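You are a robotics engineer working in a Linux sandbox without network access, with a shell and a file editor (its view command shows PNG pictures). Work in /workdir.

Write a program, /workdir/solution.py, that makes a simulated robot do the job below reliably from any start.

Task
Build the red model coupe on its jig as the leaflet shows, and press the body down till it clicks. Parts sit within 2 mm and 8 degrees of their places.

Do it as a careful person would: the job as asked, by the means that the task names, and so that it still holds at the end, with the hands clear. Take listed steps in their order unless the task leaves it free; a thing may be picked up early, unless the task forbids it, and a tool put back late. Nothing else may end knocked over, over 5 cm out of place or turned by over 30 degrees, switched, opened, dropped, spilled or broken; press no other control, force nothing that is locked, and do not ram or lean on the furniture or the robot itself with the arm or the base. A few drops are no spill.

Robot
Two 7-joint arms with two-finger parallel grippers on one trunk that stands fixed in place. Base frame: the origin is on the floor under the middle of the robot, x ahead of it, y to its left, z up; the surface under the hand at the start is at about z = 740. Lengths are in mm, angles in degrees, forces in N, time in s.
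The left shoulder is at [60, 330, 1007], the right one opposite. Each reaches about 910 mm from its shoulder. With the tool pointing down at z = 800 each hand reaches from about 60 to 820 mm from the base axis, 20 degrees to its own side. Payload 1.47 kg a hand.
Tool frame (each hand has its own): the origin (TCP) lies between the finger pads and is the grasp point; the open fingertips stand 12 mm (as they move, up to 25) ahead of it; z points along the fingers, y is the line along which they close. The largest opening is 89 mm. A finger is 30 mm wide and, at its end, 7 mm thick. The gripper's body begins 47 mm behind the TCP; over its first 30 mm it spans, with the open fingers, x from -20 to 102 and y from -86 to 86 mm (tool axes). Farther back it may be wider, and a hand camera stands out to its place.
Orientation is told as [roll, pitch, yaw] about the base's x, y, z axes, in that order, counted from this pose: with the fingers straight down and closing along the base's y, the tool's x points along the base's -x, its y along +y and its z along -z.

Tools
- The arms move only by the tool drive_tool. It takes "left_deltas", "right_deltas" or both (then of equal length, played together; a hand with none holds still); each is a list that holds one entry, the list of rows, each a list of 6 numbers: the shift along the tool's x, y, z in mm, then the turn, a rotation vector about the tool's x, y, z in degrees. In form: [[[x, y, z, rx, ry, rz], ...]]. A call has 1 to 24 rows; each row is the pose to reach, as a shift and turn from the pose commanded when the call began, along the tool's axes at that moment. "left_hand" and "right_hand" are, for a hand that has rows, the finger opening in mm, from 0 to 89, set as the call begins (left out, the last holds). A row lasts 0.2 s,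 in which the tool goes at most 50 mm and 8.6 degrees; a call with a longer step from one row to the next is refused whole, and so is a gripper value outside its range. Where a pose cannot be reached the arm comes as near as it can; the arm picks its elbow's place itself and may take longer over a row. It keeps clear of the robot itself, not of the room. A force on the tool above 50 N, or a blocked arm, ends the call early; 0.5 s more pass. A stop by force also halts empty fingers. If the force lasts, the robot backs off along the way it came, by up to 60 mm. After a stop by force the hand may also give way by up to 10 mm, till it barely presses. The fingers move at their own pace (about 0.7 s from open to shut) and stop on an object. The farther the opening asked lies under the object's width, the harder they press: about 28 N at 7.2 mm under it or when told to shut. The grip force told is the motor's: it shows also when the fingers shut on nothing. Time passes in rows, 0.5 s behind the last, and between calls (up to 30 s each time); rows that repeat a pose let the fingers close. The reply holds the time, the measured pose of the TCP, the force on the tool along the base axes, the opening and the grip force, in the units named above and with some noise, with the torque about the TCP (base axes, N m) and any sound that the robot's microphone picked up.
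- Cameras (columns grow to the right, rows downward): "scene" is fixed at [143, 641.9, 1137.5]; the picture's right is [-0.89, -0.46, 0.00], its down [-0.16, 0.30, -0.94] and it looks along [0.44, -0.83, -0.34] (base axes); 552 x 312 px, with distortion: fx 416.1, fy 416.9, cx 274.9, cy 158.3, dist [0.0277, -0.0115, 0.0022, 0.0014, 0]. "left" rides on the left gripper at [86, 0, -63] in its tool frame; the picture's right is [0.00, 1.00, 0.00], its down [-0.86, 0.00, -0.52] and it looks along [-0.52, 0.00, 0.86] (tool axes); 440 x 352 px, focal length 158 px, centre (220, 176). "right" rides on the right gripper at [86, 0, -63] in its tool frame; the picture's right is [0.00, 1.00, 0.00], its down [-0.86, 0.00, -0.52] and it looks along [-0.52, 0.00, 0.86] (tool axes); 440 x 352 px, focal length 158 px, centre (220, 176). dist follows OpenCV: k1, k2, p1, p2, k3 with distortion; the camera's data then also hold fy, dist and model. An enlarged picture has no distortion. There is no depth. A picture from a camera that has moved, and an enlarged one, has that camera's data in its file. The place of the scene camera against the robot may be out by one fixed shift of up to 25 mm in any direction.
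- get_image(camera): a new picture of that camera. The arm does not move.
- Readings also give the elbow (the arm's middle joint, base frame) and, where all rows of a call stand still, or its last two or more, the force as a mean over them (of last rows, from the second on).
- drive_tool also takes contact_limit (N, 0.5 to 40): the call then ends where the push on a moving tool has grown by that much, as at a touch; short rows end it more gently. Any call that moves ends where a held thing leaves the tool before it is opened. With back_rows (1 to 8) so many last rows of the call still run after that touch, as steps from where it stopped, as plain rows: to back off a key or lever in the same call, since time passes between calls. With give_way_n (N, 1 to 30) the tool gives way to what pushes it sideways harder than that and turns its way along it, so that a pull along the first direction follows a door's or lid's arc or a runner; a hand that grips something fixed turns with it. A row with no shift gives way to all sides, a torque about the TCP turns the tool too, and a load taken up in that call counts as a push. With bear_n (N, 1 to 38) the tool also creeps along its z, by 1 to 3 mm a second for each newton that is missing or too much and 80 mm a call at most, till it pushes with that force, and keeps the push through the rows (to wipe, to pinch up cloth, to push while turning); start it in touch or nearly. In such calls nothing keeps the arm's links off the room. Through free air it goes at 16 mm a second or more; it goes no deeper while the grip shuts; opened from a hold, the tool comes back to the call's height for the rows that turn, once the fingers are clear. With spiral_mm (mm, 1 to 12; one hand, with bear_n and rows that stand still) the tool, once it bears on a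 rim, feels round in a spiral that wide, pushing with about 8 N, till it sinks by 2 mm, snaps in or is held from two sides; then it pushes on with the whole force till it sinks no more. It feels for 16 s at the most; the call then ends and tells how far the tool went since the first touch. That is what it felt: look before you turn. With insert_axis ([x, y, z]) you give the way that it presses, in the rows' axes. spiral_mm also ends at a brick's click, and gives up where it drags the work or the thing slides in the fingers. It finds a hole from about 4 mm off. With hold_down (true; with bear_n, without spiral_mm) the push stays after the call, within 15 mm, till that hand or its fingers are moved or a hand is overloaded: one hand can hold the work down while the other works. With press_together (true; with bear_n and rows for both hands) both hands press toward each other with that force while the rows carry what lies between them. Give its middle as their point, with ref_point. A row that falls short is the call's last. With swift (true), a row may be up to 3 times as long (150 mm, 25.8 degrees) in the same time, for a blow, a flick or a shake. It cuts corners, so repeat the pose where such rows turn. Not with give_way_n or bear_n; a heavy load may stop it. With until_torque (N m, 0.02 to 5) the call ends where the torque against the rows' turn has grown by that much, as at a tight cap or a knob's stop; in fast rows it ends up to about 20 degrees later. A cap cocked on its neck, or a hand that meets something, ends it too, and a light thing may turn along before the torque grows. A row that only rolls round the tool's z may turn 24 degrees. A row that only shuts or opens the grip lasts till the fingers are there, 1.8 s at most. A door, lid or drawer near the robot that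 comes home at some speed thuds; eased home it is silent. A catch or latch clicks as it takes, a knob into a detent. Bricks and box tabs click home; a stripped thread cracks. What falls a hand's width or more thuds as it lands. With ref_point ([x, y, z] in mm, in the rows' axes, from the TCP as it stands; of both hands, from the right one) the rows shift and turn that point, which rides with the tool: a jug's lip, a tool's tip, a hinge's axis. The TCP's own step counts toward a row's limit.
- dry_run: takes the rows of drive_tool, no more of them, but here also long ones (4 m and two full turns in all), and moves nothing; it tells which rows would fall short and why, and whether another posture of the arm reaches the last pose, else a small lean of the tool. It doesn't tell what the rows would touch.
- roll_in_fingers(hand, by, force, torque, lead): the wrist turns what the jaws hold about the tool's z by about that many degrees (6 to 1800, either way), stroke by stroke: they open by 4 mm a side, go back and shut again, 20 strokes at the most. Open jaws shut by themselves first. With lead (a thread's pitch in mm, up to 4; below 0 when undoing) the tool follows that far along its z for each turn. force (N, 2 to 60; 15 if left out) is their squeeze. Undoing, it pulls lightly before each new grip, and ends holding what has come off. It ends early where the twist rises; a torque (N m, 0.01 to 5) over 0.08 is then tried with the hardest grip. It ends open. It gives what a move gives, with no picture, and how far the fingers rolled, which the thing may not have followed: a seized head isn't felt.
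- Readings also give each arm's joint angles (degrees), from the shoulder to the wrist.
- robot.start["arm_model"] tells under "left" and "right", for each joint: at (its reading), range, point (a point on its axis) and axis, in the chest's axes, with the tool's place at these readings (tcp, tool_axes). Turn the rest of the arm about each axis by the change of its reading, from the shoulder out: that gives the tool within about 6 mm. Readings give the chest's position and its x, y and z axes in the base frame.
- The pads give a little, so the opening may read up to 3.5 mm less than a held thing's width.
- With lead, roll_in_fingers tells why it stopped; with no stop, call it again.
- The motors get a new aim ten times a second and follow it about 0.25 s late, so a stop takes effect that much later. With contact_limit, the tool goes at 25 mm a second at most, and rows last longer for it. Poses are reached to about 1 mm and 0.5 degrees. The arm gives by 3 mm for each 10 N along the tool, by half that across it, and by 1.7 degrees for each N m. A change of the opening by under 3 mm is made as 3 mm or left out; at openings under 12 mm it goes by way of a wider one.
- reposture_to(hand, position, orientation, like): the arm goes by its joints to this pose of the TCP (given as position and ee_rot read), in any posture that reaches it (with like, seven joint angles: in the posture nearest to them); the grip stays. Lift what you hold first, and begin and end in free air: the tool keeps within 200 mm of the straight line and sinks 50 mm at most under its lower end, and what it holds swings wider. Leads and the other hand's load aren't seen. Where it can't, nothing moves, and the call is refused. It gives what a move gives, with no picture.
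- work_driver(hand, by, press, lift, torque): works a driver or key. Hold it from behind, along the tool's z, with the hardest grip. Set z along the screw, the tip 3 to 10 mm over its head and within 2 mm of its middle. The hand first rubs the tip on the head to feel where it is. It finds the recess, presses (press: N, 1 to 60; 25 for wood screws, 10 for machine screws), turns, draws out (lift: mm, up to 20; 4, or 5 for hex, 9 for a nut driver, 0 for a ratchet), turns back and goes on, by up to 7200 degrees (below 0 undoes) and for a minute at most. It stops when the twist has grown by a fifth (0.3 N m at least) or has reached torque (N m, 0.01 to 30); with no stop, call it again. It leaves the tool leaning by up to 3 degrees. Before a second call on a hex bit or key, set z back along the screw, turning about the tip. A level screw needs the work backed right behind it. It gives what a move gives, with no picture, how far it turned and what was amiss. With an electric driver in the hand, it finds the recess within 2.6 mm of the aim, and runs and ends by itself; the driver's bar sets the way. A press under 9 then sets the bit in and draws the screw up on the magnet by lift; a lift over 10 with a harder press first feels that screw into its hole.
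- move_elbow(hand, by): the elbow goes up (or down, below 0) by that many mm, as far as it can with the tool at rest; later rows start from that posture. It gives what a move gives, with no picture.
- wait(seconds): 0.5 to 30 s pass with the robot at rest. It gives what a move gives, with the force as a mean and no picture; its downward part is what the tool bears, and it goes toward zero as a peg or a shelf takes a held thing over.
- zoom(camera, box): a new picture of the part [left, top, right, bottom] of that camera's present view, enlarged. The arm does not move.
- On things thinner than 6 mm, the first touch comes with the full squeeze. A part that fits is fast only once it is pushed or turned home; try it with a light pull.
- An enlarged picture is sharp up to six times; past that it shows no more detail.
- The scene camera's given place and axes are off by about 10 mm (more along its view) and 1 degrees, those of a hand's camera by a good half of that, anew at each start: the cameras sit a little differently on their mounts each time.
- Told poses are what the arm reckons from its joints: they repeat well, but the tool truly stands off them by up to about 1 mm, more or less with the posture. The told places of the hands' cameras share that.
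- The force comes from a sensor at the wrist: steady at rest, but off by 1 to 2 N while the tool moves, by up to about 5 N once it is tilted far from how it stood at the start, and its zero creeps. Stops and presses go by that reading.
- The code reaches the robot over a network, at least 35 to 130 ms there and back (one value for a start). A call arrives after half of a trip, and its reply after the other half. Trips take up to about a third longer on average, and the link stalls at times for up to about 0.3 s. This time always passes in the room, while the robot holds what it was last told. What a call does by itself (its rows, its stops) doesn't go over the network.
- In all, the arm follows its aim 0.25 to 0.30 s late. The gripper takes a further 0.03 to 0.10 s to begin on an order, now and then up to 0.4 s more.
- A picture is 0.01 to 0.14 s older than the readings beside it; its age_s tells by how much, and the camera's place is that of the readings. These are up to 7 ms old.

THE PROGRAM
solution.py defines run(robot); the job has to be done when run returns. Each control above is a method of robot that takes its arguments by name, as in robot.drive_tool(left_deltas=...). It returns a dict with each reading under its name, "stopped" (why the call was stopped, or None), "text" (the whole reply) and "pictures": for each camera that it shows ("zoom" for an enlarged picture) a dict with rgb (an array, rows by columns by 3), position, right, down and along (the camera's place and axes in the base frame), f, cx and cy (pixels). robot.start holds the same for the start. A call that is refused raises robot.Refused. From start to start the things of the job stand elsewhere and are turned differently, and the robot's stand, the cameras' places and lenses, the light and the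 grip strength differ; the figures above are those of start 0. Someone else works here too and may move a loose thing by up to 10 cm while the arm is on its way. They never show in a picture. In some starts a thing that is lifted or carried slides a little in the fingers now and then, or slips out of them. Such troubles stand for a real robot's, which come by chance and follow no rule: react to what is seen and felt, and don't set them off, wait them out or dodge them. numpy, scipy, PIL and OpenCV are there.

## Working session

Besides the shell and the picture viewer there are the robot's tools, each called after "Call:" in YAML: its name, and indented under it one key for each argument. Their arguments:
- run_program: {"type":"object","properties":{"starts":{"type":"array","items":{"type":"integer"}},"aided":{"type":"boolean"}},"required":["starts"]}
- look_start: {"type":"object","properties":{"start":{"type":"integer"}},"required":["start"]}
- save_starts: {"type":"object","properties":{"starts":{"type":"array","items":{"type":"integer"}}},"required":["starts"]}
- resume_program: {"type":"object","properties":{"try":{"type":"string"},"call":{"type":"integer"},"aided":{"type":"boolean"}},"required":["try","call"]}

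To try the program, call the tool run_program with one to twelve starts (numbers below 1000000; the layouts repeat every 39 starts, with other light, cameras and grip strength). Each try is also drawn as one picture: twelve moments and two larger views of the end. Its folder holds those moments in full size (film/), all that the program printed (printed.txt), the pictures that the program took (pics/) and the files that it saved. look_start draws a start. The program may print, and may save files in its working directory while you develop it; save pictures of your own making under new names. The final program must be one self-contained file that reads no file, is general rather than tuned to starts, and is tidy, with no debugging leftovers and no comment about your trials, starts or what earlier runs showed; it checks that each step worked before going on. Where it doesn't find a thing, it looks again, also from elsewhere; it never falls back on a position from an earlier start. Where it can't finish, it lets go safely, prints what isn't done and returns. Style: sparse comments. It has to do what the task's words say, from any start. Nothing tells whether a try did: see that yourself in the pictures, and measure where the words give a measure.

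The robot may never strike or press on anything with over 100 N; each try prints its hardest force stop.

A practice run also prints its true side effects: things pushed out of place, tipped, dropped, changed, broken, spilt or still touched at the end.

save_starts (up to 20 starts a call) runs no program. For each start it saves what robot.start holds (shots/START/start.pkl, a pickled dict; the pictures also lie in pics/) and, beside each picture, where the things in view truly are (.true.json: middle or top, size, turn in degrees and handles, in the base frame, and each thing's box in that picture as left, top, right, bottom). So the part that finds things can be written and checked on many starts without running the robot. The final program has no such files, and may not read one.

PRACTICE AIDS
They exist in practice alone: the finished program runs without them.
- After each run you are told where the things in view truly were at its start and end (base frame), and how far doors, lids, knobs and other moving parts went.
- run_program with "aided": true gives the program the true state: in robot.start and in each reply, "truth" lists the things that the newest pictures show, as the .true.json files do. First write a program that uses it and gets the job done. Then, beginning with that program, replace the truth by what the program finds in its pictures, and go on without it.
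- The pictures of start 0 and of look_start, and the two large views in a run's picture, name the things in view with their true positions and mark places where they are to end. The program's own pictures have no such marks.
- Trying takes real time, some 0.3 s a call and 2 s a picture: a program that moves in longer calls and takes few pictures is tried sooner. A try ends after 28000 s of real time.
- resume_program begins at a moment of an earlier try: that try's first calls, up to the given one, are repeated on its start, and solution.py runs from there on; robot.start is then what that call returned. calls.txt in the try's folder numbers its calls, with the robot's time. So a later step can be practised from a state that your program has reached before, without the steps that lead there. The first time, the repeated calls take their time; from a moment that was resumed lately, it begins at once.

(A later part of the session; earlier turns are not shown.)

```bash
cd /workdir && cat src/j_hands.py src/i_bench.py
```

```text
from i_bench import *  #DEV

# ---------------------------------------------------------------- handling a part

SQUEEZE = 8.0  # how far under a part's width the fingers are told to shut
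TOUCH = 4.0  # N


class Hold:
    """A part between an arm's fingers."""

    def __init__(self, arm, part, held):
        self.arm, self.part, self.width = arm, part, arm.opening
        self.set(held)

    def set(self, held):
        self.held, self.part.pose = held, self.arm.pose @ held
        self.arm.load = apply(held, self.part.shape.corners)

    @property
    def lost(self):
        return self.arm.opening < max(self.width - 5, 1.5)


def misplacement(kind, pose, goal):
    """The shift of the middle along the goal's axes, and the turn, from the goal to the pose."""
    nearest = max(inv(goal) @ pose @ kind.symmetries, key=np.trace)
    spin = untwist(nearest)[3:] * kind.turns_that_matter
    return np.r_[apply(nearest, kind.shape.middle) - kind.shape.middle, spin]


class Hands(Bench):
    def __init__(self, robot):
        super().__init__(robot)
        self.hold = None

    def approach(self, plan):
        for arm, tool, held, width in itertools.islice(plan.picks(), 6):
            with suppress(OutOfReach):
                self.go(arm, tool @ shift(z=-28), min(width + PICK_GAP, WIDEST))
                return arm, inv(plan.part.pose) @ tool, held, width
        raise Setback(f"no way was found to take the {plan.part.kind.name}")

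    def pick(self, plan, wary):
        part = plan.part
        arm, grip, held, width = self.approach(plan)
        view = self.look_at(arm, part, 8)
        seen = best_fit(part.shape, [view], [part.pose], lattice(2, 0.35), (1, 1, 0.02, 0.02, 0.02, 0.1))
        print("pre", (seen - part.pose)[:3, 3].round(1), edge_support(part.shape, [view], seen).round(2))  #DEV
        part.pose = seen
        note("pre", [view], part)  #DEV
        if edge_support(part.shape, [view], seen) < (0.7 if wary else 0.45) * part.clarity:
            raise Setback(f"the {part.kind.name} has moved")
        tool = seen @ grip
        if not (arm.move(tool @ shift(z=-16), stride=4, contact_limit=TOUCH) and arm.move(tool, stride=1.5, contact_limit=TOUCH)):
            if not close(arm.pose, tool, 1.8, 2):
                arm.move(tool @ shift(z=-28), stride=10)
                part.failed_grips.append(tool)
                raise Setback(f"the fingers did not get down to the {part.kind.name}")
        arm.grip(width - SQUEEZE)
        astray = apply(inv(arm.pose) @ tool, 20 * UP) - 20 * UP
        print("grip", arm.opening, width, astray.round(1), arm.force)  #DEV
        self.hold = Hold(arm, part, shift(astray[0], 0, astray[2]) @ held)
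        if abs(arm.opening - width) > 3:
            self.release(width + PICK_GAP)
            part.failed_grips.append(tool)
            raise Setback(f"the fingers missed the {part.kind.name}")
        aside = self.way_out(part, tool, width)
        if not arm.move(shift(*aside) @ tool, shift(*aside + 14 * UP) @ tool, stride=4, contact_limit=3 * TOUCH) and not self.hold.lost:
            if arm.reply["stopped"]:
                self.release()
                raise Setback(f"the {part.kind.name} did not come free")

    def way_out(self, part, tool, width):
        """The shift that frees the part from under whatever overhangs it."""
        cloud = apply(part.pose, part.shape.skin[:200])
        things = [(shape, inv(pose)) for shape, pose in self.table.things(part)]

        def clear(shifts):
            points = (cloud + shifts[:, None]).reshape(-1, 3)
            return all(shape.distance(apply(into, points)).min() > 0.3 for shape, into in things)

        rise = np.arange(9, 36, 3)[:, None] * UP
        if not clear(rise):
            for distance, yaw in itertools.product((5, 10, 18, 30), range(0, 360, 30)):
                aside = apply(turn(z=yaw), [distance, 0, 2])
                if clear(np.vstack([np.linspace(2 * UP, aside, 4), aside * 0.8 + rise])):
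                    if self.table.room(np.array([shift(*aside) @ tool]), width, width, part)[0] > 1:
                        return aside
        return np.zeros(3)

    def look_in_hand(self):
        """Finds how the part sits in the fingers; it may have slid and tipped."""
        hold = self.hold
        arm, part, shape = hold.arm, hold.part, hold.part.shape
        hold.set(hold.held)
        view = self.look_at(arm, part, 9)
        tip = view.tool @ shift(z=tip_reach(arm.opening) - 3)
        expected = view.tool @ hold.held
        down = unit(np.cross(tip[:3, 1], np.cross(tip[:3, 1], UP)))
        shifts = lattice(1.05, 0.35) @ tip[:3, :3].T
        for tippings in (range(-12, 13, 4), range(-90, 91, 5)):
            guesses = [shift(*down * slid) @ tip @ turn(y=tipped) @ inv(tip) @ expected for tipped in tippings for slid in np.arange(-6, 11, 1.5)]
            pose = best_fit(shape, [view], guesses, shifts, (0.1, 1, 3, 1, 2, 2), view.tool, expected)
            support = edge_support(shape, [view], pose)
            if support > 0.75 * part.clarity:
                break
        print("hand", (apply(inv(view.tool) @ pose, shape.middle) - apply(hold.held, shape.middle)).round(1), untwist(inv(view.tool) @ pose @ inv(hold.held))[3:].round(1), support.round(2))  #DEV
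        if support > 0.3:
            hold.set(inv(view.tool) @ pose)
        note("hand", [view], part)  #DEV
        if hold.lost:
            raise Setback(f"the {part.kind.name} slipped out of the fingers")

    def release(self, opening=None):
        hold, self.hold = self.hold, None
        arm = hold.arm
        hold.set(hold.held)
        arm.load = np.zeros((0, 3))
        arm.grip(opening or hold.width + RELEASE_GAP + 0.3)
        arm.move(arm.aim @ shift(z=-22), stride=3, contact_limit=2 * TOUCH)

    def free_spot(self, part):
        """A level place, well clear of everything, where both arms can work."""
        table = self.table
        local = lattice(300, 15) + [0, 0, MAT_Z]
        beyond = beyond_board(local).max(1)
        local[beyond > 0, 2] = TABLE_Z
        spots = apply(table.jig, local)
        cloud = np.vstack([apply(pose, shape.cloud[::5]) for shape, pose in table.things(part) if shape is not BOARD]
                          + [apply(table.jig, BOARD.cloud[BOARD.cloud[:, 2] > MAT_Z + 1])])
        room = np.minimum(cKDTree(cloud[:, :2]).query(spots[:, :2])[0], np.where(beyond > 0, beyond + 10, 30 - beyond))
        costs = 5 * np.maximum(part.shape.radius + 70 - room, 0) + norm(spots[:, :2] - (450, 0), axis=1)
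        return spots[np.where(spots[:, 0] > 390, costs, np.inf).argmin()]

    def set_down(self, plan):
        hold = self.hold
        arm, spot = hold.arm, self.free_spot(hold.part)
        for _ in range(3):
            cost, tool = plan.setting_down(arm, hold.held, hold.width, spot)
            print("set down", round(cost, 1), spot.round(), lean_of(tool).round())  #DEV
            with suppress(OutOfReach):
                self.go(arm, shift(z=12) @ tool)
                rest = tool @ hold.held
                self.look_in_hand()
                if close(tool @ hold.held, rest, 12, 6):
                    break
        self.touch_down(spot[2])

    def touch_down(self, level):
        arm = self.hold.arm
        height = apply(arm.aim, arm.load)[:, 2].min() - level
        if height < 16 or arm.move(shift(z=12 - height) @ arm.aim, stride=5, contact_limit=TOUCH):
            arm.move(shift(z=level - 1.5 - apply(arm.aim, arm.load)[:, 2].min()) @ arm.aim, stride=1, contact_limit=0.6 * TOUCH)
        self.release()

    def let_go(self):
        """Leaves the hands empty after a setback."""
        hold = self.hold
        if hold and not hold.lost:
            spot = self.free_spot(hold.part)
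            with suppress(Setback):
                self.go(hold.arm, shift(*spot + 30 * UP - apply(hold.arm.aim, hold.arm.load).min(0)) @ hold.arm.aim)
            if not hold.lost:
                self.touch_down(spot[2])
        if self.hold:
            print("LOST", hold.part.kind.name, apply(inv(self.table.jig) @ hold.arm.pose @ hold.held, hold.part.shape.middle).round())  #DEV
            self.release()
from h_plan import *  #DEV

# ---------------------------------------------------------------- looking over the bench

STATIONS = ((10, -300), (-130, -70), (-130, 70), (10, 300))  # of the camera, from the board's middle


def note(*_): pass  #DEV


class Bench:
    """Both arms and the table. One arm works while the other waits aside."""

    def __init__(self, robot):
        self.arms = [Arm(robot, side) for side in ("right", "left")]
        self.table = Table()

    def park(self, arm):
        spot = tool_pose([330, 440 * arm.sign, 980])
        if norm((arm.pose - spot)[:3, 3]) > 20:
            self.table.travel(arm, tool_pose(spot[:3, 3], arm.bearing(spot) + np.clip(arm.wrist_turn(arm.pose), 70, 290)))

    def make_way(self, arm):
        self.park(self.arms[arm is self.arms[0]])

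    def go(self, arm, tool, opening=None):
        self.make_way(arm)
        self.table.travel(arm, tool, opening)

    def nearer_arm(self, point):
        return self.arms[int(point[1] > 0)]

    def set_up(self):
        table = self.table
        for arm in self.arms[::-1]:
            self.make_way(arm)
            tries = (calibrate(table, arm, find_jig(table, arm) if table.jig is None else table.jig) for _ in range(3))
            jig = next((jig for jig in tries if jig is not None), None)
            if jig is None:
                raise Stuck(f"the {arm.side} camera does not make out the floor pan")
            if table.jig is None:
                table.jig = jig
            arm.offset = (table.jig - jig)[:3, 3]

    def survey(self, wanted, ruled_out=()):
        """Finds the loose parts anew."""
        table, views = self.table, []
        middle = apply(table.jig, np.r_[BOARD_BOUNDS.mean(0), MAT_Z])
        for dx, dy in STATIONS:
            eye = middle + [dx, dy, 400]
            patch = middle + [-40, 190 * np.sign(dy), 5]
            arm = self.nearer_arm(eye)
            self.go(arm, vantage(table, arm, eye, patch + lattice(240, 40))[1], WIDEST)
            views.append(overview(arm, patch[:2] - 270, patch[:2] + 270, patch[2]))
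            true_up(views[-1], table.jig)
            map_paints(views[-1], table.jig)
        if table.leaflet is None:
            table.leaflet = find_leaflet(views, table.jig)
        table.parts = [part for part in table.parts if part.step]
        for shape, pose in table.things():
            if shape is not BOARD:
                account_for(views, shape, pose)
        table.parts += [Part(kind, pose) for kind, pose in find_parts(wanted, views, table.jig, ruled_out)]
        print("survey", *[p.kind.name[:4] + "%d,%d" % tuple(p.middle[:2]) for p in table.parts if not p.step])  #DEV

    def viewpoints(self, arm, part):
        """Poses from which the camera sees the part close by, with the direction to the camera and a cost for each."""
        lens, options = arm.lens, []
        points = apply(part.pose, part.shape.skin[:30])
        for azimuth, slant in itertools.product(range(0, 360, 30), (20, 40)):
            direction = apply(turn(z=azimuth) @ turn(y=-slant), UP)
            for distance, aside, pitch in itertools.product((125, 160, 220), (0, -50, 50, -90, 90), (0, 20, -15, 40)):
                tool = arm.viewpoint(part.middle + direction * (distance + part.shape.radius), azimuth + aside, pitch)
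                lens.pose, lens.blockers = tool @ CAMERA, [(FINGER, pose) for pose in finger_poses(tool, WIDEST)]
                if arm.strain(tool) < 0.7 and self.table.admits(arm, tool) and lens.shows(points, 25).all():
                    lens.blockers = self.table.things(part)
                    options.append((tool, direction, distance / 400 + abs(aside) / 600 - lens.shows(points + 1.5 * UP).mean()))
                    break
        return options

    def look_at(self, arm, part, border):
        view = arm.look(apply(part.pose, part.shape.corners), border)
        return self.table.hiding(view, part.shape, part.pose)

    def tour(self, part, count, arm=None):
        """Takes a camera to places close by the part, in directions well apart; yields the arm at each."""
        first = arm or self.nearer_arm(part.middle)
        taken = []
        for arm in sorted(self.arms, key=lambda other: other is not first):
            options = self.viewpoints(arm, part) if len(taken) < count else []
            while options and len(taken) < count:
                costs = [cost + abs(arm.wrist_turn(tool) - arm.wrist_turn(arm.pose)) / 1500 + direction[2]
                         + 3 * sum(np.exp(-angle(direction, other) / 25) for other in taken) for tool, direction, cost in options]
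                tool, direction, _ = options.pop(int(np.argmin(costs)))
                with suppress(OutOfReach):
                    self.go(arm, tool, WIDEST)
                    taken.append(direction)
                    yield arm
        if not taken:
            raise Setback(f"no camera gets near the {part.kind.name}")

    def examine(self, part):
        """Settles how the part lies; tells whether it is there at all."""
        kind, shape, jig = part.kind, part.shape, self.table.jig
        views = [self.look_at(arm, part, 14) for arm in self.tour(part, 3)]
        guesses = [search(shape, views, [part.pose @ twin], lattice(7, 0.7, (-2, 0, 2)), 0.5, 1)[0] for twin in [np.eye(4)] + kind.twins]
        for stance in kind.stances:
            guesses += search(shape, views, ways_to_lie(kind, [stance], part.middle, jig), lattice(7, 0.7), 0.6, 2)
        fits = [refine(shape, views, pose, (2, 1.5, 1, 0.6, 0.4), most=250) for pose in guesses]
        scores = [edge_gain(shape, views, pose) * (1 + 0.05 * (pose[2, 2] > 0.8)) for pose in fits]
        part.pose = fits[int(np.argmax(scores))]
        part.clarity = edge_support(shape, views, part.pose)
        print("examine", kind.name, np.sort(np.round(scores).astype(int))[::-1][:5], part.clarity.round(2), part.middle.round(1), round(angle(part.pose[:3, 2], UP)))  #DEV
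        note("examine", views, part)  #DEV
        return part.clarity > 0.36
```

```bash
cd /workdir && cat src/d_arm.py src/d_table.py src/h_plan.py src/f_kit.py
```

```text
from b_shapes import *  #DEV
from c_fit import *  #DEV

# ---------------------------------------------------------------- the arms

DOWN = turn(y=180)


def tool_pose(position, yaw=0.0, pitch=0.0):
    return shift(*position) @ turn(z=yaw) @ turn(y=-pitch) @ DOWN


def lean_of(tools):
    return np.degrees(np.arccos(np.clip(-tools[..., 2, 2], -1, 1)))


def yaw_of(tools):
    """The yaw that is left once the tool's lean is undone."""
    return heading(-tools[..., :2, 0] - tools[..., :2, 2] * tools[..., 2:3, 0] / (1.000001 - tools[..., 2:3, 2]))


class Arm:
    def __init__(self, robot, side):
        self.robot, self.side = robot, side
        self.sign = 1 if side == "left" else -1
        self.shoulder = np.add(robot.start["chest position"], robot.start["arm_model"][side]["point"][0])
        self.mount = np.eye(4)  # the camera's true pose in its told one
        self.offset = np.zeros(3)  # brings this arm's readings into the frame that both arms share
        self.camera_bias = np.zeros(3)
        self.load = np.zeros((0, 3))  # the corners of what it holds
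        self.barred = []  # poses that it failed to reach
        self.heard = ""
        self.lens = View(robot.start["pictures"][side], self.mount)
        self.read(robot.start)
        self.camera_bias = (self.lens.told @ inv(CAMERA) - self.pose)[:3, 3]
        self.read(robot.start)
        self.told_aim, self.arrivals = self.told, 1

    def read(self, reply):
        self.reply = reply
        self.heard += str(reply.get("heard", ""))
        self.opening = reply[f"{self.side}_opening"]
        self.force = np.array(reply[f"{self.side}_contact_force"], float)
        roll, pitch, yaw = reply[f"{self.side}_ee_rot"]
        self.told = shift(*reply[f"{self.side}_position"] + self.camera_bias) @ turn(z=yaw) @ turn(y=pitch) @ turn(x=roll) @ DOWN
        return reply

    @property
    def pose(self):
        return shift(*self.offset) @ self.told

    @property
    def aim(self):
        """The pose last commanded, which the next rows start from."""
        return shift(*self.offset) @ self.told_aim

    def stretch(self, tools):
        """The distance from shoulder to wrist."""
        axis = tools[..., :3, 2]
        to_wrist = tools[..., :3, 3] - 247 * axis - self.shoulder
        axial = (to_wrist * axis).sum(-1)
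        return np.hypot(axial, norm(np.cross(to_wrist, axis), axis=-1) - 76)

    def bearing(self, tools):
        return heading(tools[..., :3, 3] - 150 * tools[..., :3, 2] - self.shoulder)

    def wrist_turn(self, tools):
        """From 0 to 360; the last joint's stops lie at both ends."""
        return (yaw_of(tools) - self.bearing(tools)) % 360

    def strain(self, tools):
        """Zero for an easy pose, infinite for one out of reach."""
        stretch, wound = self.stretch(tools), abs(self.wrist_turn(tools) - 180)
        inward = -(unit(tools[..., :2, 3] - self.shoulder[:2]) * tools[..., :2, 2]).sum(-1)
        nearness = np.maximum([(stretch - 600) / 36, (310 - stretch) / 50, (wound - 140) / 26, (inward - 0.2) / 0.5], 0)
        reached = nearness.max(0) < 1
        for pose in self.barred:
            reached &= (abs(tools - pose)[..., :3, :] > (0.12, 0.12, 0.12, 45)).any((-1, -2))
        return np.where(reached, (nearness ** 2).sum(0), np.inf)

    def drive(self, poses, opening=None, **options):
        """Tells whether the rows ran to their end."""
        if opening is not None:
            options[f"{self.side}_hand"] = float(np.clip(opening, 0, WIDEST))
        rows = np.array([untwist(inv(self.aim) @ pose) for pose in poses])
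        stopped = self.read(self.robot.drive_tool(**{f"{self.side}_deltas": [rows.tolist()]}, **options))["stopped"]
        said = [l[:75] for l in self.reply["text"].split("\n") if not l.startswith(("left_", "right_", "chest", "clock")) and "joints allow" not in l]  #DEV
        if said: print("   said", said, self.force)  #DEV
        self.told_aim, start = self.told_aim @ twist(rows[-1]), self.told_aim
        if stopped:  # the aim is left on the rows' line, as far along as the tool got
            line = np.vstack([np.linspace(a, b, 30) for a, b in zip([0 * rows[0], *rows], rows)])
            self.told_aim = start @ twist(line[norm(line - untwist(inv(start) @ self.told), axis=1).argmin()])
        if not close(self.aim, self.pose, 2.5 + 0.7 * norm(self.force), 2):
            self.told_aim, self.arrivals = self.told, 1
        return not stopped

    def arrive(self):
        """At rest in free air the tool stands, on average, where it is aimed."""
        self.arrivals = min(self.arrivals + 1, 10)
        self.told_aim = self.told_aim @ twist(untwist(inv(self.aim) @ self.pose) / self.arrivals)

    def leg(self, start, goal, stride=35.0):
        """Even steps from one pose to another, turning the way that keeps the wrist off its stops."""
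        lean0, lean1 = (unit(np.cross(-UP, tool[:3, 2])) * lean_of(tool) for tool in (start, goal))
        yaw = yaw_of(start)
        swing = (yaw_of(goal) - yaw + 180) % 360 - 180
        wound = 180 + self.sign * self.reply[f"{self.side}_joint angles"][6] + swing + self.bearing(start) - self.bearing(goal)
        swing += 360 * round((self.wrist_turn(goal) - wound) / 360)
        count = int(max(norm((goal - start)[:3, 3]) / stride, np.hypot(swing, norm(lean1 - lean0)) / 6.5)) + 1
        return [shift(*(start + (goal - start) * t)[:3, 3]) @ turn(*(lean0 + (lean1 - lean0) * t)) @ turn(z=yaw + swing * t) @ DOWN
                for t in np.arange(1, count + 1) / count]

    def move(self, *goals, opening=None, stride=40.0, **options):
        """Goes through the poses and comes to rest; tells whether it got there."""
        path = [self.aim]
        for goal in goals:
            step = untwist(inv(path[-1]) @ goal)
            count = int(max(norm(step[:3]) / stride, norm(step[3:]) / 7.5)) + 1
            path += [path[-1] @ twist(step * t) for t in np.arange(1, count + 1) / count]
        path = path[1:] + 3 * path[-1:]
        for first in range(0, len(path), 24):
            if not close(self.aim, path[first], 49, 8.5) or not self.drive(path[first:first + 24], opening, **options):
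                return False
        return close(self.pose, goals[-1], 4, 3)

    def grip(self, opening):
        self.drive([self.aim] * 2, opening)

    def zoom(self, pixel, half_height):
        half = np.clip(half_height, self.lens.size[1] / 12, self.lens.size[1] / 2) * self.lens.size / self.lens.size[1]
        pixel = np.clip(pixel, half, self.lens.size - half)
        window = np.r_[pixel - half, pixel + half].round().astype(int).tolist()
        for _ in range(5):  # the arm may still be creeping
            view = View(self.robot.zoom(camera=self.side, box=window)["pictures"]["zoom"], self.mount)
            before, self.told = self.told, view.told @ inv(CAMERA)
            if close(before, self.told, 0.28, 0.18):
                break
        view.told, view.pose = shift(*self.offset) @ view.told, shift(*self.offset) @ view.pose
        view.tool, view.opening = view.told @ inv(CAMERA), self.opening
        view.blockers = [(FINGER, pose) for pose in finger_poses(view.tool, self.opening)]
        view.call = getattr(self.robot, "n", 0)  #DEV
        return view

    def look(self, points, border=4.0):
        """An enlarged picture that holds the points."""
        in_camera = apply(inv(self.pose @ CAMERA @ self.mount), points)
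        pixels = self.lens.pixels(in_camera)
        low, high = pixels.min(0), pixels.max(0)
        half = ((high - low) / 2 / self.lens.size).max() * self.lens.size[1]
        return self.zoom((low + high) / 2, half + border * self.lens.focal / max(in_camera[:, 2].mean(), 50))

    def look_wide(self):
        return self.zoom(self.lens.size / 2, self.lens.size[1] / 2)

    def viewpoint(self, eye, yaw, pitch=0.0):
        """The tool's pose that puts the camera at the eye."""
        return tool_pose(eye, yaw, pitch) @ shift(*-CAMERA[:3, 3])

    def eased(self, tool, pivot):
        """The pose tipped about the pivot, toward the shoulder, as far as the reach demands."""
        axis = unit(np.cross(pivot - self.shoulder, UP))
        tools = np.array([shift(*pivot) @ turn(*axis * tip) @ shift(*-pivot) @ tool for tip in range(0, 40, 3)])
        return tools[np.argmin(self.strain(tools) + 0.1 * np.arange(len(tools)))]
from d_arm import *  #DEV

# ---------------------------------------------------------------- what is on the table, and the ways round it


class Stuck(Exception):
    """The job cannot go on."""


class Setback(Exception):
    """A step went wrong and is to be begun again."""


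class OutOfReach(Setback):
    """Another pose may serve."""


class Part:
    def __init__(self, kind, pose):
        self.kind, self.shape, self.pose = kind, kind.shape, pose
        self.step = None  # that it was fitted in
        self.failed_grips = []
        self.clarity = 0.0  # how well its edges showed at the last close look

    @property
    def middle(self):
        return apply(self.pose, self.shape.middle)


class Table:
    def __init__(self):
        self.jig = self.leaflet = None
        self.parts = []

    @property
    def level(self):
        return TABLE_HEIGHT if self.jig is None else self.jig[2, 3] + TABLE_Z

    def things(self, without=None):
        fixed = [(PAN, self.jig), (BOARD, self.jig), (LEAFLET, self.leaflet)]
        return [thing for thing in fixed if thing[1] is not None] + [(part.shape, part.pose) for part in self.parts if part is not without]

    def hiding(self, view, shape, pose):
        """The view with the fingers and everything on the table in its way, but for this one thing."""
        view = copy.copy(view)
        view.blockers = view.blockers[:2] + [(other, shift(z=-1.0) @ at) for other, at in self.things() if other is not shape or at is not pose]
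        return view

    def room(self, tools, narrow, wide, without=None):
        """How far the hand stays from everything in each of these poses, which lie near one another."""
        cloud = np.vstack([apply(pose, shape.cloud) for shape, pose in self.things(without)])
        boxes = hand_boxes(narrow, wide)
        corners = tools[:, None, :3, 3] + hand_corners(narrow, wide) @ tools[:, :3, :3].transpose(0, 2, 1)
        local = apply(inv(self.jig), corners)
        floor = np.minimum(local[..., 2] - TABLE_Z, np.maximum(beyond_board(local).max(2), local[..., 2] - MAT_Z))
        room = (floor - 6 * (hand_corners(narrow, wide)[:, 2] < -40)).min(1)
        above = room > 0
        if above.any():
            distance = norm((cloud - tools[above, :3, 3].mean(0))[:, :2], axis=1)
            fingers = room_around(tools[above], boxes[:4], cloud[distance < wide / 2 + 65])
            palm = room_around(tools[above], boxes[4:], cloud[distance < 220][::4]) - 9
            room[above] = np.min([room[above], fingers, palm], axis=0)
        return room

    def cleared(self, arm, tool):
        """The pose raised over everything and drawn back from the leaflet."""
        corners = np.vstack([hand_corners(0, WIDEST), arm.load])
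        tops = [apply(part.pose, part.shape.corners)[:, 2].max() for part in self.parts]
        tool = shift(z=max(max(tops + [self.level + 52]) + 10 - apply(tool, corners)[:, 2].min(), 0)) @ tool
        if self.leaflet is None:
            return tool
        x, y, z = apply(inv(self.leaflet) @ tool, corners).T
        depth = np.minimum(x - z * LEAFLET_SLOPE + 12, 2 * (LEAFLET_HALF_WIDTH + 50 - abs(y))).max()
        return shift(*-max(depth, 0) * self.leaflet[:3, 0]) @ tool

    def admits(self, arm, tool):
        return arm.strain(tool) < np.inf and close(tool, self.cleared(arm, tool), 0.5, 1)

    def travel(self, arm, goal, opening=None):
        """Goes up, across over everything, and down."""
        for _ in range(2):
            start, end = self.cleared(arm, arm.aim), self.cleared(arm, goal)
            if opening is not None and abs(opening - arm.opening) > 2 and not close(start, arm.aim, 3, 1):
                arm.move(start)
            if arm.move(start, *(self.cleared(arm, pose) for pose in arm.leg(start, end)), goal, opening=opening):
                return arm.arrive()
            print("  travel fell short", untwist(inv(goal) @ arm.pose).round(1), arm.reply[f"{arm.side}_joint angles"], arm.stretch(goal).round(), arm.wrist_turn(goal).round(), lean_of(goal).round())  #DEV
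            if arm.reply["stopped"]:
                raise Setback(f"the {arm.side} arm was stopped on its way")
        arm.barred.append(goal)
        raise OutOfReach(f"the {arm.side} arm did not get there")
from g_find import *  #DEV

# ---------------------------------------------------------------- choosing grips

PICK_GAP, RELEASE_GAP = 6.0, 3.0  # how much wider than the part the fingers stand
REGRIP_COST = 4.0


def tightness(room, least=0.6):
    return np.where(room > least, 0.5 * np.maximum(2.6 - room, 0) ** 2, np.inf)


def pose_costs(table, arms, part, pose, gap, easy_lean, roll=0.0):
    """The tool's poses by symmetry and grip for the part at a pose, and by arm what they cost."""
    grips, widths, _ = part.kind.grips
    tools = (pose @ part.kind.symmetries)[:, None] @ grips @ shift(z=15) @ turn(x=roll) @ shift(z=-15)
    strain = np.array([arm.strain(tools) + 0.2 * arm.strain(shift(z=40) @ tools) - arm.sign * pose[1, 3] / 1000 for arm in arms])
    room = np.zeros(tools.shape[:2])
    for width in set(widths):
        some = (lean_of(tools) < 66) & (strain.min(0) < np.inf) & (widths == width)
        room[some] = table.room(tools[some], width - 2, min(width + gap + 0.4 * abs(roll), WIDEST), part)
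    return tools, strain + tightness(room) + (lean_of(tools) / easy_lean) ** 2 + abs(roll) / 4


def bare_table_costs(kind, tools, widths):
    """The cost of each of these poses of the tool over a bare table at z = 0."""
    room = np.zeros(tools.shape[:-2])
    for width in set(widths):
        corners = hand_corners(width - 2, min(width + PICK_GAP, WIDEST))
        some = tools[..., widths == width, 2, :]
        room[..., widths == width] = (some[..., :3] @ corners.T + some[..., 3:] - 8 * (corners[:, 2] < -40)).min(-1)
    return tightness(room, 1.0) + np.where(lean_of(tools) < 62, (lean_of(tools) / 45) ** 2, np.inf)


class Plan:
    """What it costs to get a part to its place from each grip, be it by setting it down and taking it anew."""

    def __init__(self, table, arms, part, goal):
        self.table, self.arms, self.part, self.goal = table, arms, part, goal
        kind = part.kind
        grips, widths, own = kind.grips
        self.direct = pose_costs(table, arms, part, goal, RELEASE_GAP, 18)[1].min(1)
        self.rests = np.array([kind.lying(stance, np.zeros(3)) for stance in kind.stances])
        self.rest_tools = (self.rests[:, None] @ kind.symmetries)[:, :, None] @ grips
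        self.rest_costs = bare_table_costs(kind, self.rest_tools, widths)
        self.tallness = np.array([apply(rest, kind.shape.middle)[2] / 10 for rest in self.rests]) * (np.arange(len(self.rests)) > 0)
        at_rest = self.rest_costs.min(1)
        self.via_table = np.full(len(grips), np.inf)
        for _ in range(4):
            self.onward = own + np.minimum(self.direct.min(0), self.via_table)
            self.via_table = (at_rest + ((at_rest + self.onward).min(1) + self.tallness)[:, None]).min(0) + REGRIP_COST

    def picks(self):
        """Ways to take the part as it lies, as (arm, the tool's pose, the part's pose in the tool, width), best first."""
        part = self.part
        grips, widths, own = part.kind.grips
        for rolls in ([0], [-6, 6], [-12, 12], [-20, 20]):
            tools, costs = map(np.array, zip(*(pose_costs(self.table, self.arms, part, part.pose, PICK_GAP, 45, roll) for roll in rolls)))
            costs = costs + own + np.minimum(self.direct, self.via_table)[:, None]
            for tool in part.failed_grips:
                costs += 3 * (abs(tools - tool)[..., :3, :] < (0.2, 0.2, 0.2, 6)).all((-1, -2))[:, None]
            while costs.min() < np.inf:
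                roll, hand, symmetry, grip = np.unravel_index(costs.argmin(), costs.shape)
                tool = tools[roll, symmetry, grip]
                print(f"  pick {self.arms[hand].side} cost {costs.min():.1f} own {own[grip]:.1f} direct {self.direct[hand, grip]:.1f} w{widths[grip]:.0f} lean {lean_of(tool):.0f} roll {rolls[roll]}")  #DEV
                yield self.arms[hand], tool, inv(part.kind.symmetries[symmetry] @ grips[grip]), widths[grip]
                costs[:, hand][abs(tools - tool)[..., :3, :3].max((-1, -2)) < 0.2] = np.inf

    def fitting(self, arm, held, width):
        """The cost of fitting the part as it is held, and the tool's pose for it."""
        tools = self.goal @ self.part.kind.symmetries @ inv(held)
        room = self.table.room(tools, width - 2, width + RELEASE_GAP, self.part)
        costs = arm.strain(tools) + tightness(room + 0.4, 0.45) + (lean_of(tools) / 18) ** 2
        costs += abs(arm.wrist_turn(tools) - arm.wrist_turn(arm.pose)) / 300
        return costs.min(), tools[costs.argmin()]

    def setting_down(self, arm, held, width, spot):
        """The cost of setting the part down at a free spot and going on from there, and the tool's pose for it."""
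        corners = apply(arm.pose @ held, self.part.shape.corners)
        as_held = shift(*spot - np.r_[corners.mean(0)[:2], corners[:, 2].min()]) @ arm.pose
        options = []
        for yaw, (i, rest) in itertools.product(range(0, 360, 20), enumerate(self.rests)):
            frame = shift(*spot) @ turn(z=yaw)
            tools = rest @ self.part.kind.symmetries @ inv(held)
            costs = bare_table_costs(self.part.kind, shift(z=0.8) @ tools, np.full(len(tools), width)) + arm.strain(frame @ tools)
            costs += abs(arm.wrist_turn(frame @ tools) - arm.wrist_turn(arm.pose)) / 600
            after = self.rest_costs[i] + self.onward
            if costs.min() < np.inf and after.min() < np.inf:
                good = after < after.min() + 3
                after = min((after[good] + other.strain(frame @ self.rest_tools[i][good])).min() for other in self.arms)
                options.append((costs.min() + self.tallness[i] + REGRIP_COST + after, frame @ tools[costs.argmin()]))
        return min(options, key=lambda option: option[0], default=(np.inf, as_held))
from e_cal import *  #DEV

# ---------------------------------------------------------------- the kit

HALF_TURN = turn(z=180)


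class Kind:
    """A sort of part. Its symmetries leave it the same; its twins only look nearly the same.

    A hold is the axis along which the fingers close, the block that they close on, and a cost."""

    def __init__(self, name, shape, paint, holds, symmetries=(), twins=()):
        self.name, self.shape, self.paint, self.holds = name, shape, list(PAINTS).index(paint), holds
        self.symmetries = np.array([np.eye(4), *symmetries])
        spins = np.array([untwist(symmetry)[3:] for symmetry in self.symmetries])
        self.turns_that_matter = ~((abs(spins) > 1) & (norm(spins, axis=1, keepdims=True) < 20)).any(0)
        self.twins = [shift(*shape.middle) @ twin @ shift(*-shape.middle) for twin in twins]
        self.stances = self._stances()

    def _stances(self):
        """The ways in which it can lie, upright first."""
        faces = ConvexHull(self.shape.corners).equations
        height = -(faces[:, :3] @ self.shape.skin.mean(0) + faces[:, 3])
        ups = [UP]
        for axis in np.vstack([np.eye(3)[:2], -np.eye(3)]):
            up = -faces[np.where(faces[:, :3] @ axis < -0.7, height, np.inf).argmin(), :3]
            if (self.symmetries[:, :3, :3] @ up @ np.transpose(ups)).max() < 0.95:
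                ups.append(up)
        return [turn(*unit(np.cross(up, UP) + [1e-6, 0, 0]) * angle(up, UP)) for up in ups]

    def lying(self, attitude, spot):
        """The pose with the middle over the spot and the lowest point level with it."""
        return shift(*spot - np.r_[apply(attitude, self.shape.middle)[:2], apply(attitude, self.shape.corners)[:, 2].min()]) @ attitude

    @cached_property
    def grips(self):
        """The tool's poses in the part's frame, with the width and the cost of each."""
        tools, widths, costs = [], [], []
        for axis, block, penalty in self.holds:
            frame = shift(*block.mean(0)) @ dict(x=turn(z=90), y=turn(), z=turn(x=90))[axis] @ DOWN
            length, width, height = np.ptp(apply(inv(frame), block), axis=0)
            face = apply(frame, lattice(7, 1)[:, [0, 2, 1]] / 15 * [length, 0, height])
            for pitch, flip in itertools.product([0] if len(self.symmetries) > 30 else range(0, 360, 15), (0, 180)):
                turned = frame @ turn(y=pitch) @ turn(z=flip)
                x, _, z = apply(inv(turned), face).T
                for side, depth in itertools.product((0, -4, 4, -7, 7, -10, 10, -14, 14), np.arange(z.min() + 3, z.max() + 4, max(1.2, z.max() / 4))):
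                    covered = (abs(x - side) < 14.5) & (z < depth - 0.7) & (z > depth - 34)
                    area = covered.mean() * length * height
                    if area > min(20, 0.5 * length * height):
                        lever = norm((face[covered].mean(0) - block.mean(0))[:2])
                        tools.append(turned @ shift(side, 0, depth - tip_reach(width)))
                        widths.append(width)
                        costs.append(penalty + 6 / np.sqrt(area) + 0.08 * lever + 0.01 * abs(side))
        tools, widths, costs = np.array(tools), np.array(widths), np.array(costs)
        free = np.ones(len(tools), bool)
        for width in set(widths):
            free[widths == width] = room_around(tools[widths == width], hand_boxes(width + 3, width + 3), self.shape.cloud) > 0.5
        return tools[free], widths[free], costs[free]


AXLE = Kind("wheel set", axle_shape(), "black",
            [("y", box(-9, 9, -38.5, 38.5, -9, 9), 0), ("y", box(-9, 9, 28.5, 38.5, -12, 12), 3), ("x", box(-13, 13, 29.5, 37.5, -3, 3), 3)],
            [turn(z=way) @ turn(y=roll) for way in (0, 180) for roll in range(0, 360, 10)][1:])
ENGINE = Kind("engine", engine_shape(), "steel",
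              [("x", box(-18.3, 19.3, -12, 12, 5, 14.5), 0), ("y", box(-14, 14, -20.35, 20.35, 8.5, 14.5), 0)], twins=[HALF_TURN])
PLENUM = Kind("plenum", plenum_shape(), "steel", [(axis, box(-15.05, 15.05, -5.55, 5.55, 0, 9), cost) for axis, cost in zip("xyz", (0, 1, 1))],
              [HALF_TURN])
SILENCER = Kind("silencer", silencer_shape(), "bronze",
                [("y", box(-5.5, 5.5, -21.05, 21.05, 0, 12), 0), ("x", box(-7.4, 5.55, -21, 21, 0, 12), 1.5), ("z", box(-5.5, 5.5, -21, 21, 0, 12), 1)],
                twins=[HALF_TURN])
SPARE = Kind("spare wheel", spare_shape(), "yellow", [("y", box(-4, 4, -11, 11, 0.5, 7.5), 0), ("z", box(-8, 8, -8, 8, 0, 8), 1)],
             [turn(z=yaw) for yaw in range(15, 360, 15)])
TUB = Kind("tub", tub_shape(), "red", [("y", box(-18, 18, -32.25, 32.25, 0, 14), 0), ("x", box(-33.95, 33.95, -20, 20, 0, 9.7), 0.3)])
SEAT = Kind("seat", seat_shape(), "tan",
            [("y", box(-16.5, -13.5, -6.35, 6.35, 22.5, 30), 0), ("y", box(-12, -8, -9.05, 9.05, 5, 20), 0), ("y", box(-11, 11, -9.65, 9.65, 0, 4), 0.3)])
DASHBOARD = Kind("dashboard", dashboard_shape(), "red",
                 [("y", box(-6, 6, -29, 29, 0, 8.9), 0), ("x", box(-6.05, 6.05, -25, 6, 0, 8.9), 1), ("z", box(-6, 6, -25, 6, 0, 8.9), 1.5)])
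BODY = Kind("body", body_shape(), "red", [("y", box(-12, 20, -39.8, 39.8, 7, 21), 0)])
WING = Kind("wing", wing_shape(), "black", [("y", box(-8.8, 7.8, -34.08, 34.08, 4.1, 12.7), 0), ("x", box(-7.9, 7.3, -20, 20, 6, 10.7), 3)],
            twins=[HALF_TURN])
PLAINEST_FIRST = [[BODY], [TUB], [DASHBOARD], [SPARE], [SEAT], [ENGINE], [WING], [AXLE], [SILENCER, PLENUM]]

Step = namedtuple("Step", "kind base place")  # a part, the part that it goes on (None: the floor pan) and its place there
STEPS = [Step(AXLE, None, (-51, 0, 4.2)), Step(AXLE, None, (56, 0, 4.2)), Step(ENGINE, None, (-53.36, 0, 0)),
         Step(PLENUM, ENGINE, (0.35, 10, 14.5)), Step(PLENUM, ENGINE, (0.35, -10, 14.5)), Step(SILENCER, None, (-82, 0, 0)),
         Step(SPARE, None, (75, 0, 0)), Step(TUB, None, (3, 0, 0)), Step(SEAT, TUB, (-8.1, 16, 1.6)), Step(SEAT, TUB, (-8.1, -16, 1.6)),
         Step(DASHBOARD, TUB, (26.5, 0, 9.8)), Step(BODY, None, (0, 0, -1.7)), Step(WING, BODY, (-80, 0, 31))]
```

```bash
cd /workdir && python3 dev/build.py dev/x_rec.py && cat dev/x_rec.py dev/build.py && cat src/c_fit.py
```

```text
import pickle as _pk, time as _tm
class _Rec:
    def __init__(s,r):
        s.r=r; s.start=r.start; s.Refused=r.Refused; s.L=[]; s.n=0; s.put('start',{},r.start)
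    def put(s,name,kw,rep):
        rep=dict(rep); rep['pictures']={k:{a:p[a] for a in ('position','right','down','along','f','cx','cy')} for k,p in rep.get('pictures',{}).items()} if name in('start','zoom','get_image') else {}
        s.L.append((name,kw,rep))
    def __getattr__(s,name):
        def call(**kw):
            s.n+=1; CALLS[0]=s.n
            try: rep=getattr(s.r,name)(**kw)
            except s.Refused as e:
                s.put(name,kw,dict(refused=str(e))); raise
            s.put(name,kw,rep); return rep
        return call
CALLS=[0]; NOTES=[]; STATE={}
def note(what,views,part,**more):
    b=STATE['bench']; t=b.table
    NOTES.append(dict(what=what,call=CALLS[0],kind=part.kind.name,pose=part.pose.copy(),jig=t.jig,leaflet=t.leaflet,
        others=[(p.kind.name,p.pose.copy(),p.step and STEPS.index(p.step)) for p in t.parts if p is not part],arms=[(a.mount,a.offset.copy(),a.camera_bias) for a in b.arms],
        views=[dict(call=v.call,pose=v.pose,focal=v.focal,centre=v.centre,tool=v.tool,opening=v.opening) for v in views],**more))
_init=Bench.__init__
def _init2(self,robot): _init(self,robot); STATE['bench']=self
Bench.__init__=_init2
_run=run; _print=print
LOG=[]
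def print(*a):
    s=' '.join(map(str,(f'[{CALLS[0]}]',)+a)); LOG.append(s)
    if any(w in s for w in ('Not done','is built')): _print(s[:150],flush=True)
def run(robot):
    np.set_printoptions(suppress=True,linewidth=200,legacy='1.25')
    if type(robot).__name__=='Replay': return _run(robot)
    r=_Rec(robot); t=_tm.process_time()
    try: _run(r)
    finally:
        with open('record.pkl','wb') as f: _pk.dump(dict(calls=r.L,notes=NOTES),f)
        print(f'cpu {_tm.process_time()-t:.0f}')
        with open('log.txt','w') as f: f.write('\n'.join(LOG)+'\n')
"""usage: build.py [--final] [extra.py ...]; joins src/*.py into solution.py. Lines ending in #DEV are dropped in the final build."""
import sys,glob,re
final='--final' in sys.argv
out=''
for f in sorted(glob.glob('/workdir/src/[a-z]_*.py'))+[a for a in sys.argv[1:] if a.endswith('.py')]:
    t=''
    for l in open(f):
        if re.match(r'from [a-z]_\w+ import',l): continue
        if final and l.rstrip().endswith('#DEV'): continue
        t+=l
    out+=t.strip('\n')+'\n\n\n'
open('/workdir/solution.py','w').write(out.rstrip('\n')+'\n')
compile(out,'solution.py','exec')
from b_shapes import *  #DEV

# ---------------------------------------------------------------- fitting shapes to pictures


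def sample(image, pixels):
    pixels = np.asarray(pixels, np.float32)
    flat = pixels.reshape(len(pixels), -1, 2)
    values = cv2.remap(image, flat, None, cv2.INTER_LINEAR, borderMode=cv2.BORDER_REPLICATE)
    return values.reshape(pixels.shape[:-1] + image.shape[2:])


def disc(width):
    return cv2.getStructuringElement(cv2.MORPH_ELLIPSE, (width, width))


def greenish(tone):
    return (tone[..., 1] > tone[..., 0] + 0.1) & (tone[..., 1] > tone[..., 2] - 0.05)


class View:
    """A picture, its camera's pose, and the (shape, pose) pairs known to stand in the way."""

    def __init__(self, picture, mount):
        self.rgb = np.ascontiguousarray(picture["rgb"], np.uint8)
        self.focal = picture["f"]
        self.centre = np.array([picture["cx"], picture["cy"]]) - 0.5
        self.size = np.array(self.rgb.shape[1::-1])
        self.told = shift(*picture["position"])
        self.told[:3, :3] = Rotation.from_matrix(np.c_[picture["right"], picture["down"], picture["along"]]).as_matrix()
        self.pose = self.told @ mount
        self.tone = np.log(cv2.GaussianBlur(self.rgb.astype(np.float32), (0, 0), 0.8) + 20)
        self.blockers = []
        self.source = None  # the view that this one was redrawn from
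        self.paints = None
        self.credit = np.ones((1, 1), np.float32)  # low where edges are the background's own

    @cached_property
    def plain(self):
        """The tones with the bright lines wiped off the green mat."""
        depth = apply(inv(self.pose), self.on_level(self.size / 2, TABLE_HEIGHT))[2]
        opened = cv2.morphologyEx(self.tone, cv2.MORPH_OPEN, disc(2 * int(1.2 * self.focal / max(depth, 100) + 1.8) + 1))
        return np.where(greenish(opened)[..., None], opened, self.tone)

    @property
    def eye(self):
        return self.pose[:3, 3]

    def pixels(self, camera_points):
        return self.centre + self.focal * camera_points[..., :2] / np.maximum(camera_points[..., 2:], 1)

    def project(self, points):
        return self.pixels(apply(inv(self.pose), points))

    def rays(self, pixels):
        flat = (np.asarray(pixels, float) - self.centre) / self.focal
        return flat @ self.pose[:3, :2].T + self.pose[:3, 2]

    def on_level(self, pixels, z):
        rays = self.rays(pixels)
        return self.eye + rays * (z - self.eye[2]) / np.minimum(rays[..., 2:], -1e-3)

    def silhouette(self, solids, pose, grow=0):
        mask = np.zeros(self.rgb.shape[:2], np.uint8)
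        for corners in solids:
            pixels = np.clip(self.project(apply(pose, corners)), -1e4, 1e4)
            cv2.fillConvexPoly(mask, cv2.convexHull(pixels.round().astype(np.int32)), 1)
        return cv2.dilate(mask, disc(2 * grow + 1)) > 0

    def shows(self, points, border=4):
        pixels = self.project(points)
        seen = ((pixels > border) & (pixels < self.size - 1 - border)).all(1)
        if self.source:
            seen &= self.source.shows(points, 1)
        for shape, pose in self.blockers:
            if seen.any():
                local = inv(pose)
                ends, eye = apply(local, points[seen]), apply(local, self.eye)
                if norm(np.cross(unit(ends - eye), shape.middle - eye), axis=1).min() < shape.radius:
                    seen[seen] = ~shape.hides(ends, eye)
        return seen


class Edges:
    """The edges that a shape shows from a pose, each paired with the likeliest edge of the picture near it."""

    def __init__(self, shape, view, pose, reach, most=400):
        index = shape.edges_seen(apply(inv(pose), view.eye), most)
        self.expected = len(index)
        self.index = index[view.shows(apply(pose, shape.points[index]))]
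        self.points = shape.points[self.index]
        self.view = view
        in_camera = inv(view.pose) @ pose
        pixels = view.pixels(apply(in_camera, self.points))
        along = view.pixels(apply(in_camera, self.points + shape.tangents[self.index])) - pixels
        self.scale = view.focal / max(apply(in_camera, shape.middle)[2], 40)
        self.length = np.minimum(norm(along, axis=1) / self.scale, 1)
        along = unit(along)
        self.across = along[:, ::-1] * [1, -1]
        self.length *= self._loneliness(pixels.astype(np.float32))
        self.offset, self.strength = self._search(view.plain if reach > 1 else view.tone, pixels, along, max(int(reach * self.scale), 2) + 1)
        self.found = pixels + self.across * self.offset[:, None]

    def _loneliness(self, pixels):
        """Edges too close together to be told apart count for less."""
        x, y = (column[:, None] - column for column in pixels.T)
        near = x * x + y * y < 10
        in_line = abs(x * self.across[:, :1] + y * self.across[:, 1:]) < 0.7
        return ((near & in_line).sum(1) / near.sum(1)) ** 1.5

    def _search(self, tone, pixels, along, steps):
        if not len(pixels):
            return np.zeros(0), np.zeros(0)
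        offsets = np.arange(-steps - 1, steps + 2)
        line = pixels[:, None] + self.across[:, None] * offsets[:, None]
        strip = sample(tone, line[:, :, None] + along[:, None, None] * np.array([-2.0, 0, 2.0])[:, None])
        mean = strip.mean(2)
        rise = norm(mean[:, 2:] - mean[:, :-2], axis=2) / 2
        sideways = norm(strip[:, 1:-1, 2] - strip[:, 1:-1, 0], axis=2) / 4
        clean = np.maximum(rise - 1.5 * sideways - 0.006, 0)[:, 1:-1]
        before, here, after = rise[:, :-2], rise[:, 1:-1], rise[:, 2:]
        strength = clean / (clean + 0.04) * ((here >= before) & (here > after)) * sample(self.view.credit, line[:, 2:-2])
        best = (strength * np.exp(-(offsets[2:-2] / steps) ** 2)).argmax(1)
        at = np.arange(len(best)), best
        fine = (after[at] - before[at]) / np.maximum(2 * (2 * here[at] - before[at] - after[at]), 1e-6)
        return offsets[2:-2][best] + np.clip(fine, -0.5, 0.5), strength[at]

    def misses(self, pose):
        return ((self.view.project(apply(pose, self.points)) - self.found) * self.across).sum(1)

    def weights(self, misses, spread):
        return self.length * self.strength / (1 + (misses / spread) ** 2) ** 2


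def adjust(layout, slack, reaches, start=None, most=400):
    """Finds the numbers for which layout(numbers), a list of (shape, view, pose), best covers the pictures' edges.

    slack is how far each number is thought to lie from zero; reaches are the search widths of the rounds."""
    slack = np.asarray(slack, float)
    numbers = np.zeros(len(slack)) if start is None else np.array(start, float)
    for reach in reaches:
        items = layout(numbers)
        varied = [layout(numbers + step) for step in 0.01 * np.eye(len(slack))]
        terms = []
        for i, (shape, view, pose) in enumerate(items):
            edges = Edges(shape, view, pose, reach, most)
            misses = edges.misses(pose)
            slopes = np.array([edges.misses(other[i][2]) - misses for other in varied]).T / 0.01
            terms.append((edges, misses, slopes))
        change = np.zeros(len(slack))
        for share in (0.9, 0.6, 0.4, 0.3):
            matrix, vector = np.diag(slack ** -2.0), -numbers / slack ** 2
            for edges, misses, slopes in terms:
                spread = max(share * reach * edges.scale, 1.0)
                weighted = slopes.T * edges.weights(misses + slopes @ change, spread) / (1 + 0.3 * spread ** 2)
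                matrix, vector = matrix + weighted @ slopes, vector - weighted @ misses
            change = np.linalg.solve(matrix, vector)
        numbers = numbers + change
    return numbers


def refine(shape, views, pose, reaches=(3, 2, 1.2, 0.7, 0.5), slack=(5, 5, 5, 10, 10, 10), most=400, axes=np.eye(4)):
    """The pose nearby that fits best; the slack is along and about the given axes, set in the shape's middle."""
    pivot = axes.copy()
    pivot[:3, 3] = apply(pose, shape.middle)
    rest = inv(pivot) @ pose

    def layout(step):
        moved = pivot @ twist(step) @ rest
        return [(shape, view, moved) for view in views]
    return pivot @ twist(adjust(layout, slack, reaches, most=most)) @ rest


def edge_tally(shape, views, pose):
    """How much of the shape's visible outline lies on edges of the pictures, and how much there is of it."""
    got = due = 0.0
    for view in views:
        edges = Edges(shape, view, pose, 0.6, 900)
        got += edges.weights(edges.offset, max(0.6 * edges.scale, 2.0)).sum()
        due += max(edges.length.sum(), 0.15 * edges.expected)
    return got, max(due, 1)


def edge_support(shape, views, pose):
    return np.divide(*edge_tally(shape, views, pose))


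def edge_gain(shape, views, pose):
    """Like the support, but of two poses that fit, the one that explains more edges wins."""
    return np.dot(edge_tally(shape, views, pose), (1, -0.35))


class Evidence:
    """Blurred maps of a picture's edges by direction, laid level around a point: for trying many poses fast."""

    DIRECTIONS = 12

    def __init__(self, view, point, radius, grain):
        self.view, self.grain = view, grain
        self.width = int(2.6 * radius / grain) + 8
        self.corner = point - np.array([1, 1, 0]) * grain * self.width / 2
        line = np.arange(self.width) * grain
        pixels = view.project(self.corner + np.dstack(np.meshgrid(line, line, 0)))
        blur = 0.4 * grain * view.focal / max(apply(inv(view.pose), point)[2], 40)
        tone = sample(view.plain if blur < 0.6 else cv2.GaussianBlur(view.plain, (0, 0), blur), pixels)
        dx, dy = cv2.Sobel(tone, -1, 1, 0) / 8, cv2.Sobel(tone, -1, 0, 1) / 8
        xx, yy, xy = (dx * dx).sum(2), (dy * dy).sum(2), (dx * dy).sum(2)
        rise = np.maximum(np.sqrt(xx + yy) - 0.012, 0)
        strength, direction = rise / (rise + 0.05) * sample(view.credit, pixels), np.arctan2(2 * xy, xx - yy)
        layers = [cv2.dilate(strength * np.exp(4 * np.cos(direction - 2 * np.pi * k / self.DIRECTIONS) - 4), np.ones((3, 3)))
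                  for k in range(self.DIRECTIONS)]
        self.edges = np.array([cv2.GaussianBlur(layer, (0, 0), 1.0) for layer in layers])
        self.edges[:, ((pixels < 0) | (pixels > view.size - 1)).any(2)] = 0.15
        self.paints = None if view.paints is None else np.array([sample(layer, pixels) for layer in view.paints])

    def cells(self, points):
        eye = self.view.eye
        level = eye + (points - eye) * (eye[2] - self.corner[2]) / np.maximum(eye[2] - points[..., 2:], 1)
        return (level - self.corner)[..., :2] / self.grain

    def _sums(self, maps, layer, points, moves):
        seen = self.view.shows(points, -np.inf)
        cells = self.cells(points[seen]).round().astype(int)
        flat = (layer[seen] * self.width + cells[:, 1]) * self.width + cells[:, 0]
        return maps.take(flat[:, None] + moves, mode="clip").sum(0), max(seen.sum(), 0.3 * len(seen))

    def tally(self, shape, pose, shifts):
        """For each shift of the pose, the evidence found; and the most there could be."""
        middle = apply(pose, shape.middle)
        moves = (self.cells(middle + shifts) - self.cells(middle)).round().astype(int) @ [1, self.width]
        index = shape.edges_seen(apply(inv(pose), self.view.eye), 130)
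        points = apply(pose, shape.points[index])
        along = self.cells(points + shape.tangents[index] @ pose[:3, :3].T) - self.cells(points)
        layer = (np.arctan2(along[:, 0], -along[:, 1]) * self.DIRECTIONS / np.pi).round().astype(int) % self.DIRECTIONS
        got, due = self._sums(self.edges, layer, points, moves)
        if self.paints is None:
            return got, due
        index = shape.skin_seen(apply(inv(pose), self.view.eye), 70)
        painted, skin = self._sums(self.paints, shape.paint[index], apply(pose, shape.skin[index]), moves)
        return got * (0.3 + 0.7 * painted / max(skin, 1)), due


def lattice(half, step, heights=(0.0,)):
    line = np.arange(-(half // step), half // step + 1) * step
    return np.array(list(itertools.product(line, line, heights)))


def search(shape, views, poses, shifts, grain=0.7, keep=4):
    """The few best of all the poses at all the shifts, best first."""
    middles = np.array([apply(pose, shape.middle) for pose in poses])
    radius = shape.radius + norm(shifts, axis=1).max() + norm(middles - middles.mean(0), axis=1).max()
    maps = [Evidence(view, middles.mean(0), radius, grain) for view in views]
    found = []
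    for pose in poses:
        got, due = (sum(column) for column in zip(*(evidence.tally(shape, pose, shifts) for evidence in maps)))
        found.append((got.max() / max(due, 1), shift(*shifts[got.argmax()]) @ pose))
    return [pose for _, pose in sorted(found, key=lambda pair: -pair[0])[:keep]]


def best_fit(shape, views, poses, shifts, slack, axes=np.eye(4), expected=None):
    """The pose that fits close views best, from the expected one and the best of a search."""
    guesses = [poses[0] if expected is None else expected] + search(shape, views, poses, shifts, max(shape.radius / 130, 0.25), 3)
    fits = [refine(shape, views, pose, (1.0, 0.6, 0.4, 0.3), slack, 300, axes) for pose in guesses]
    return fits[np.argmax([edge_support(shape, views, pose) + 0.015 * (pose is fits[0]) for pose in fits])]
```

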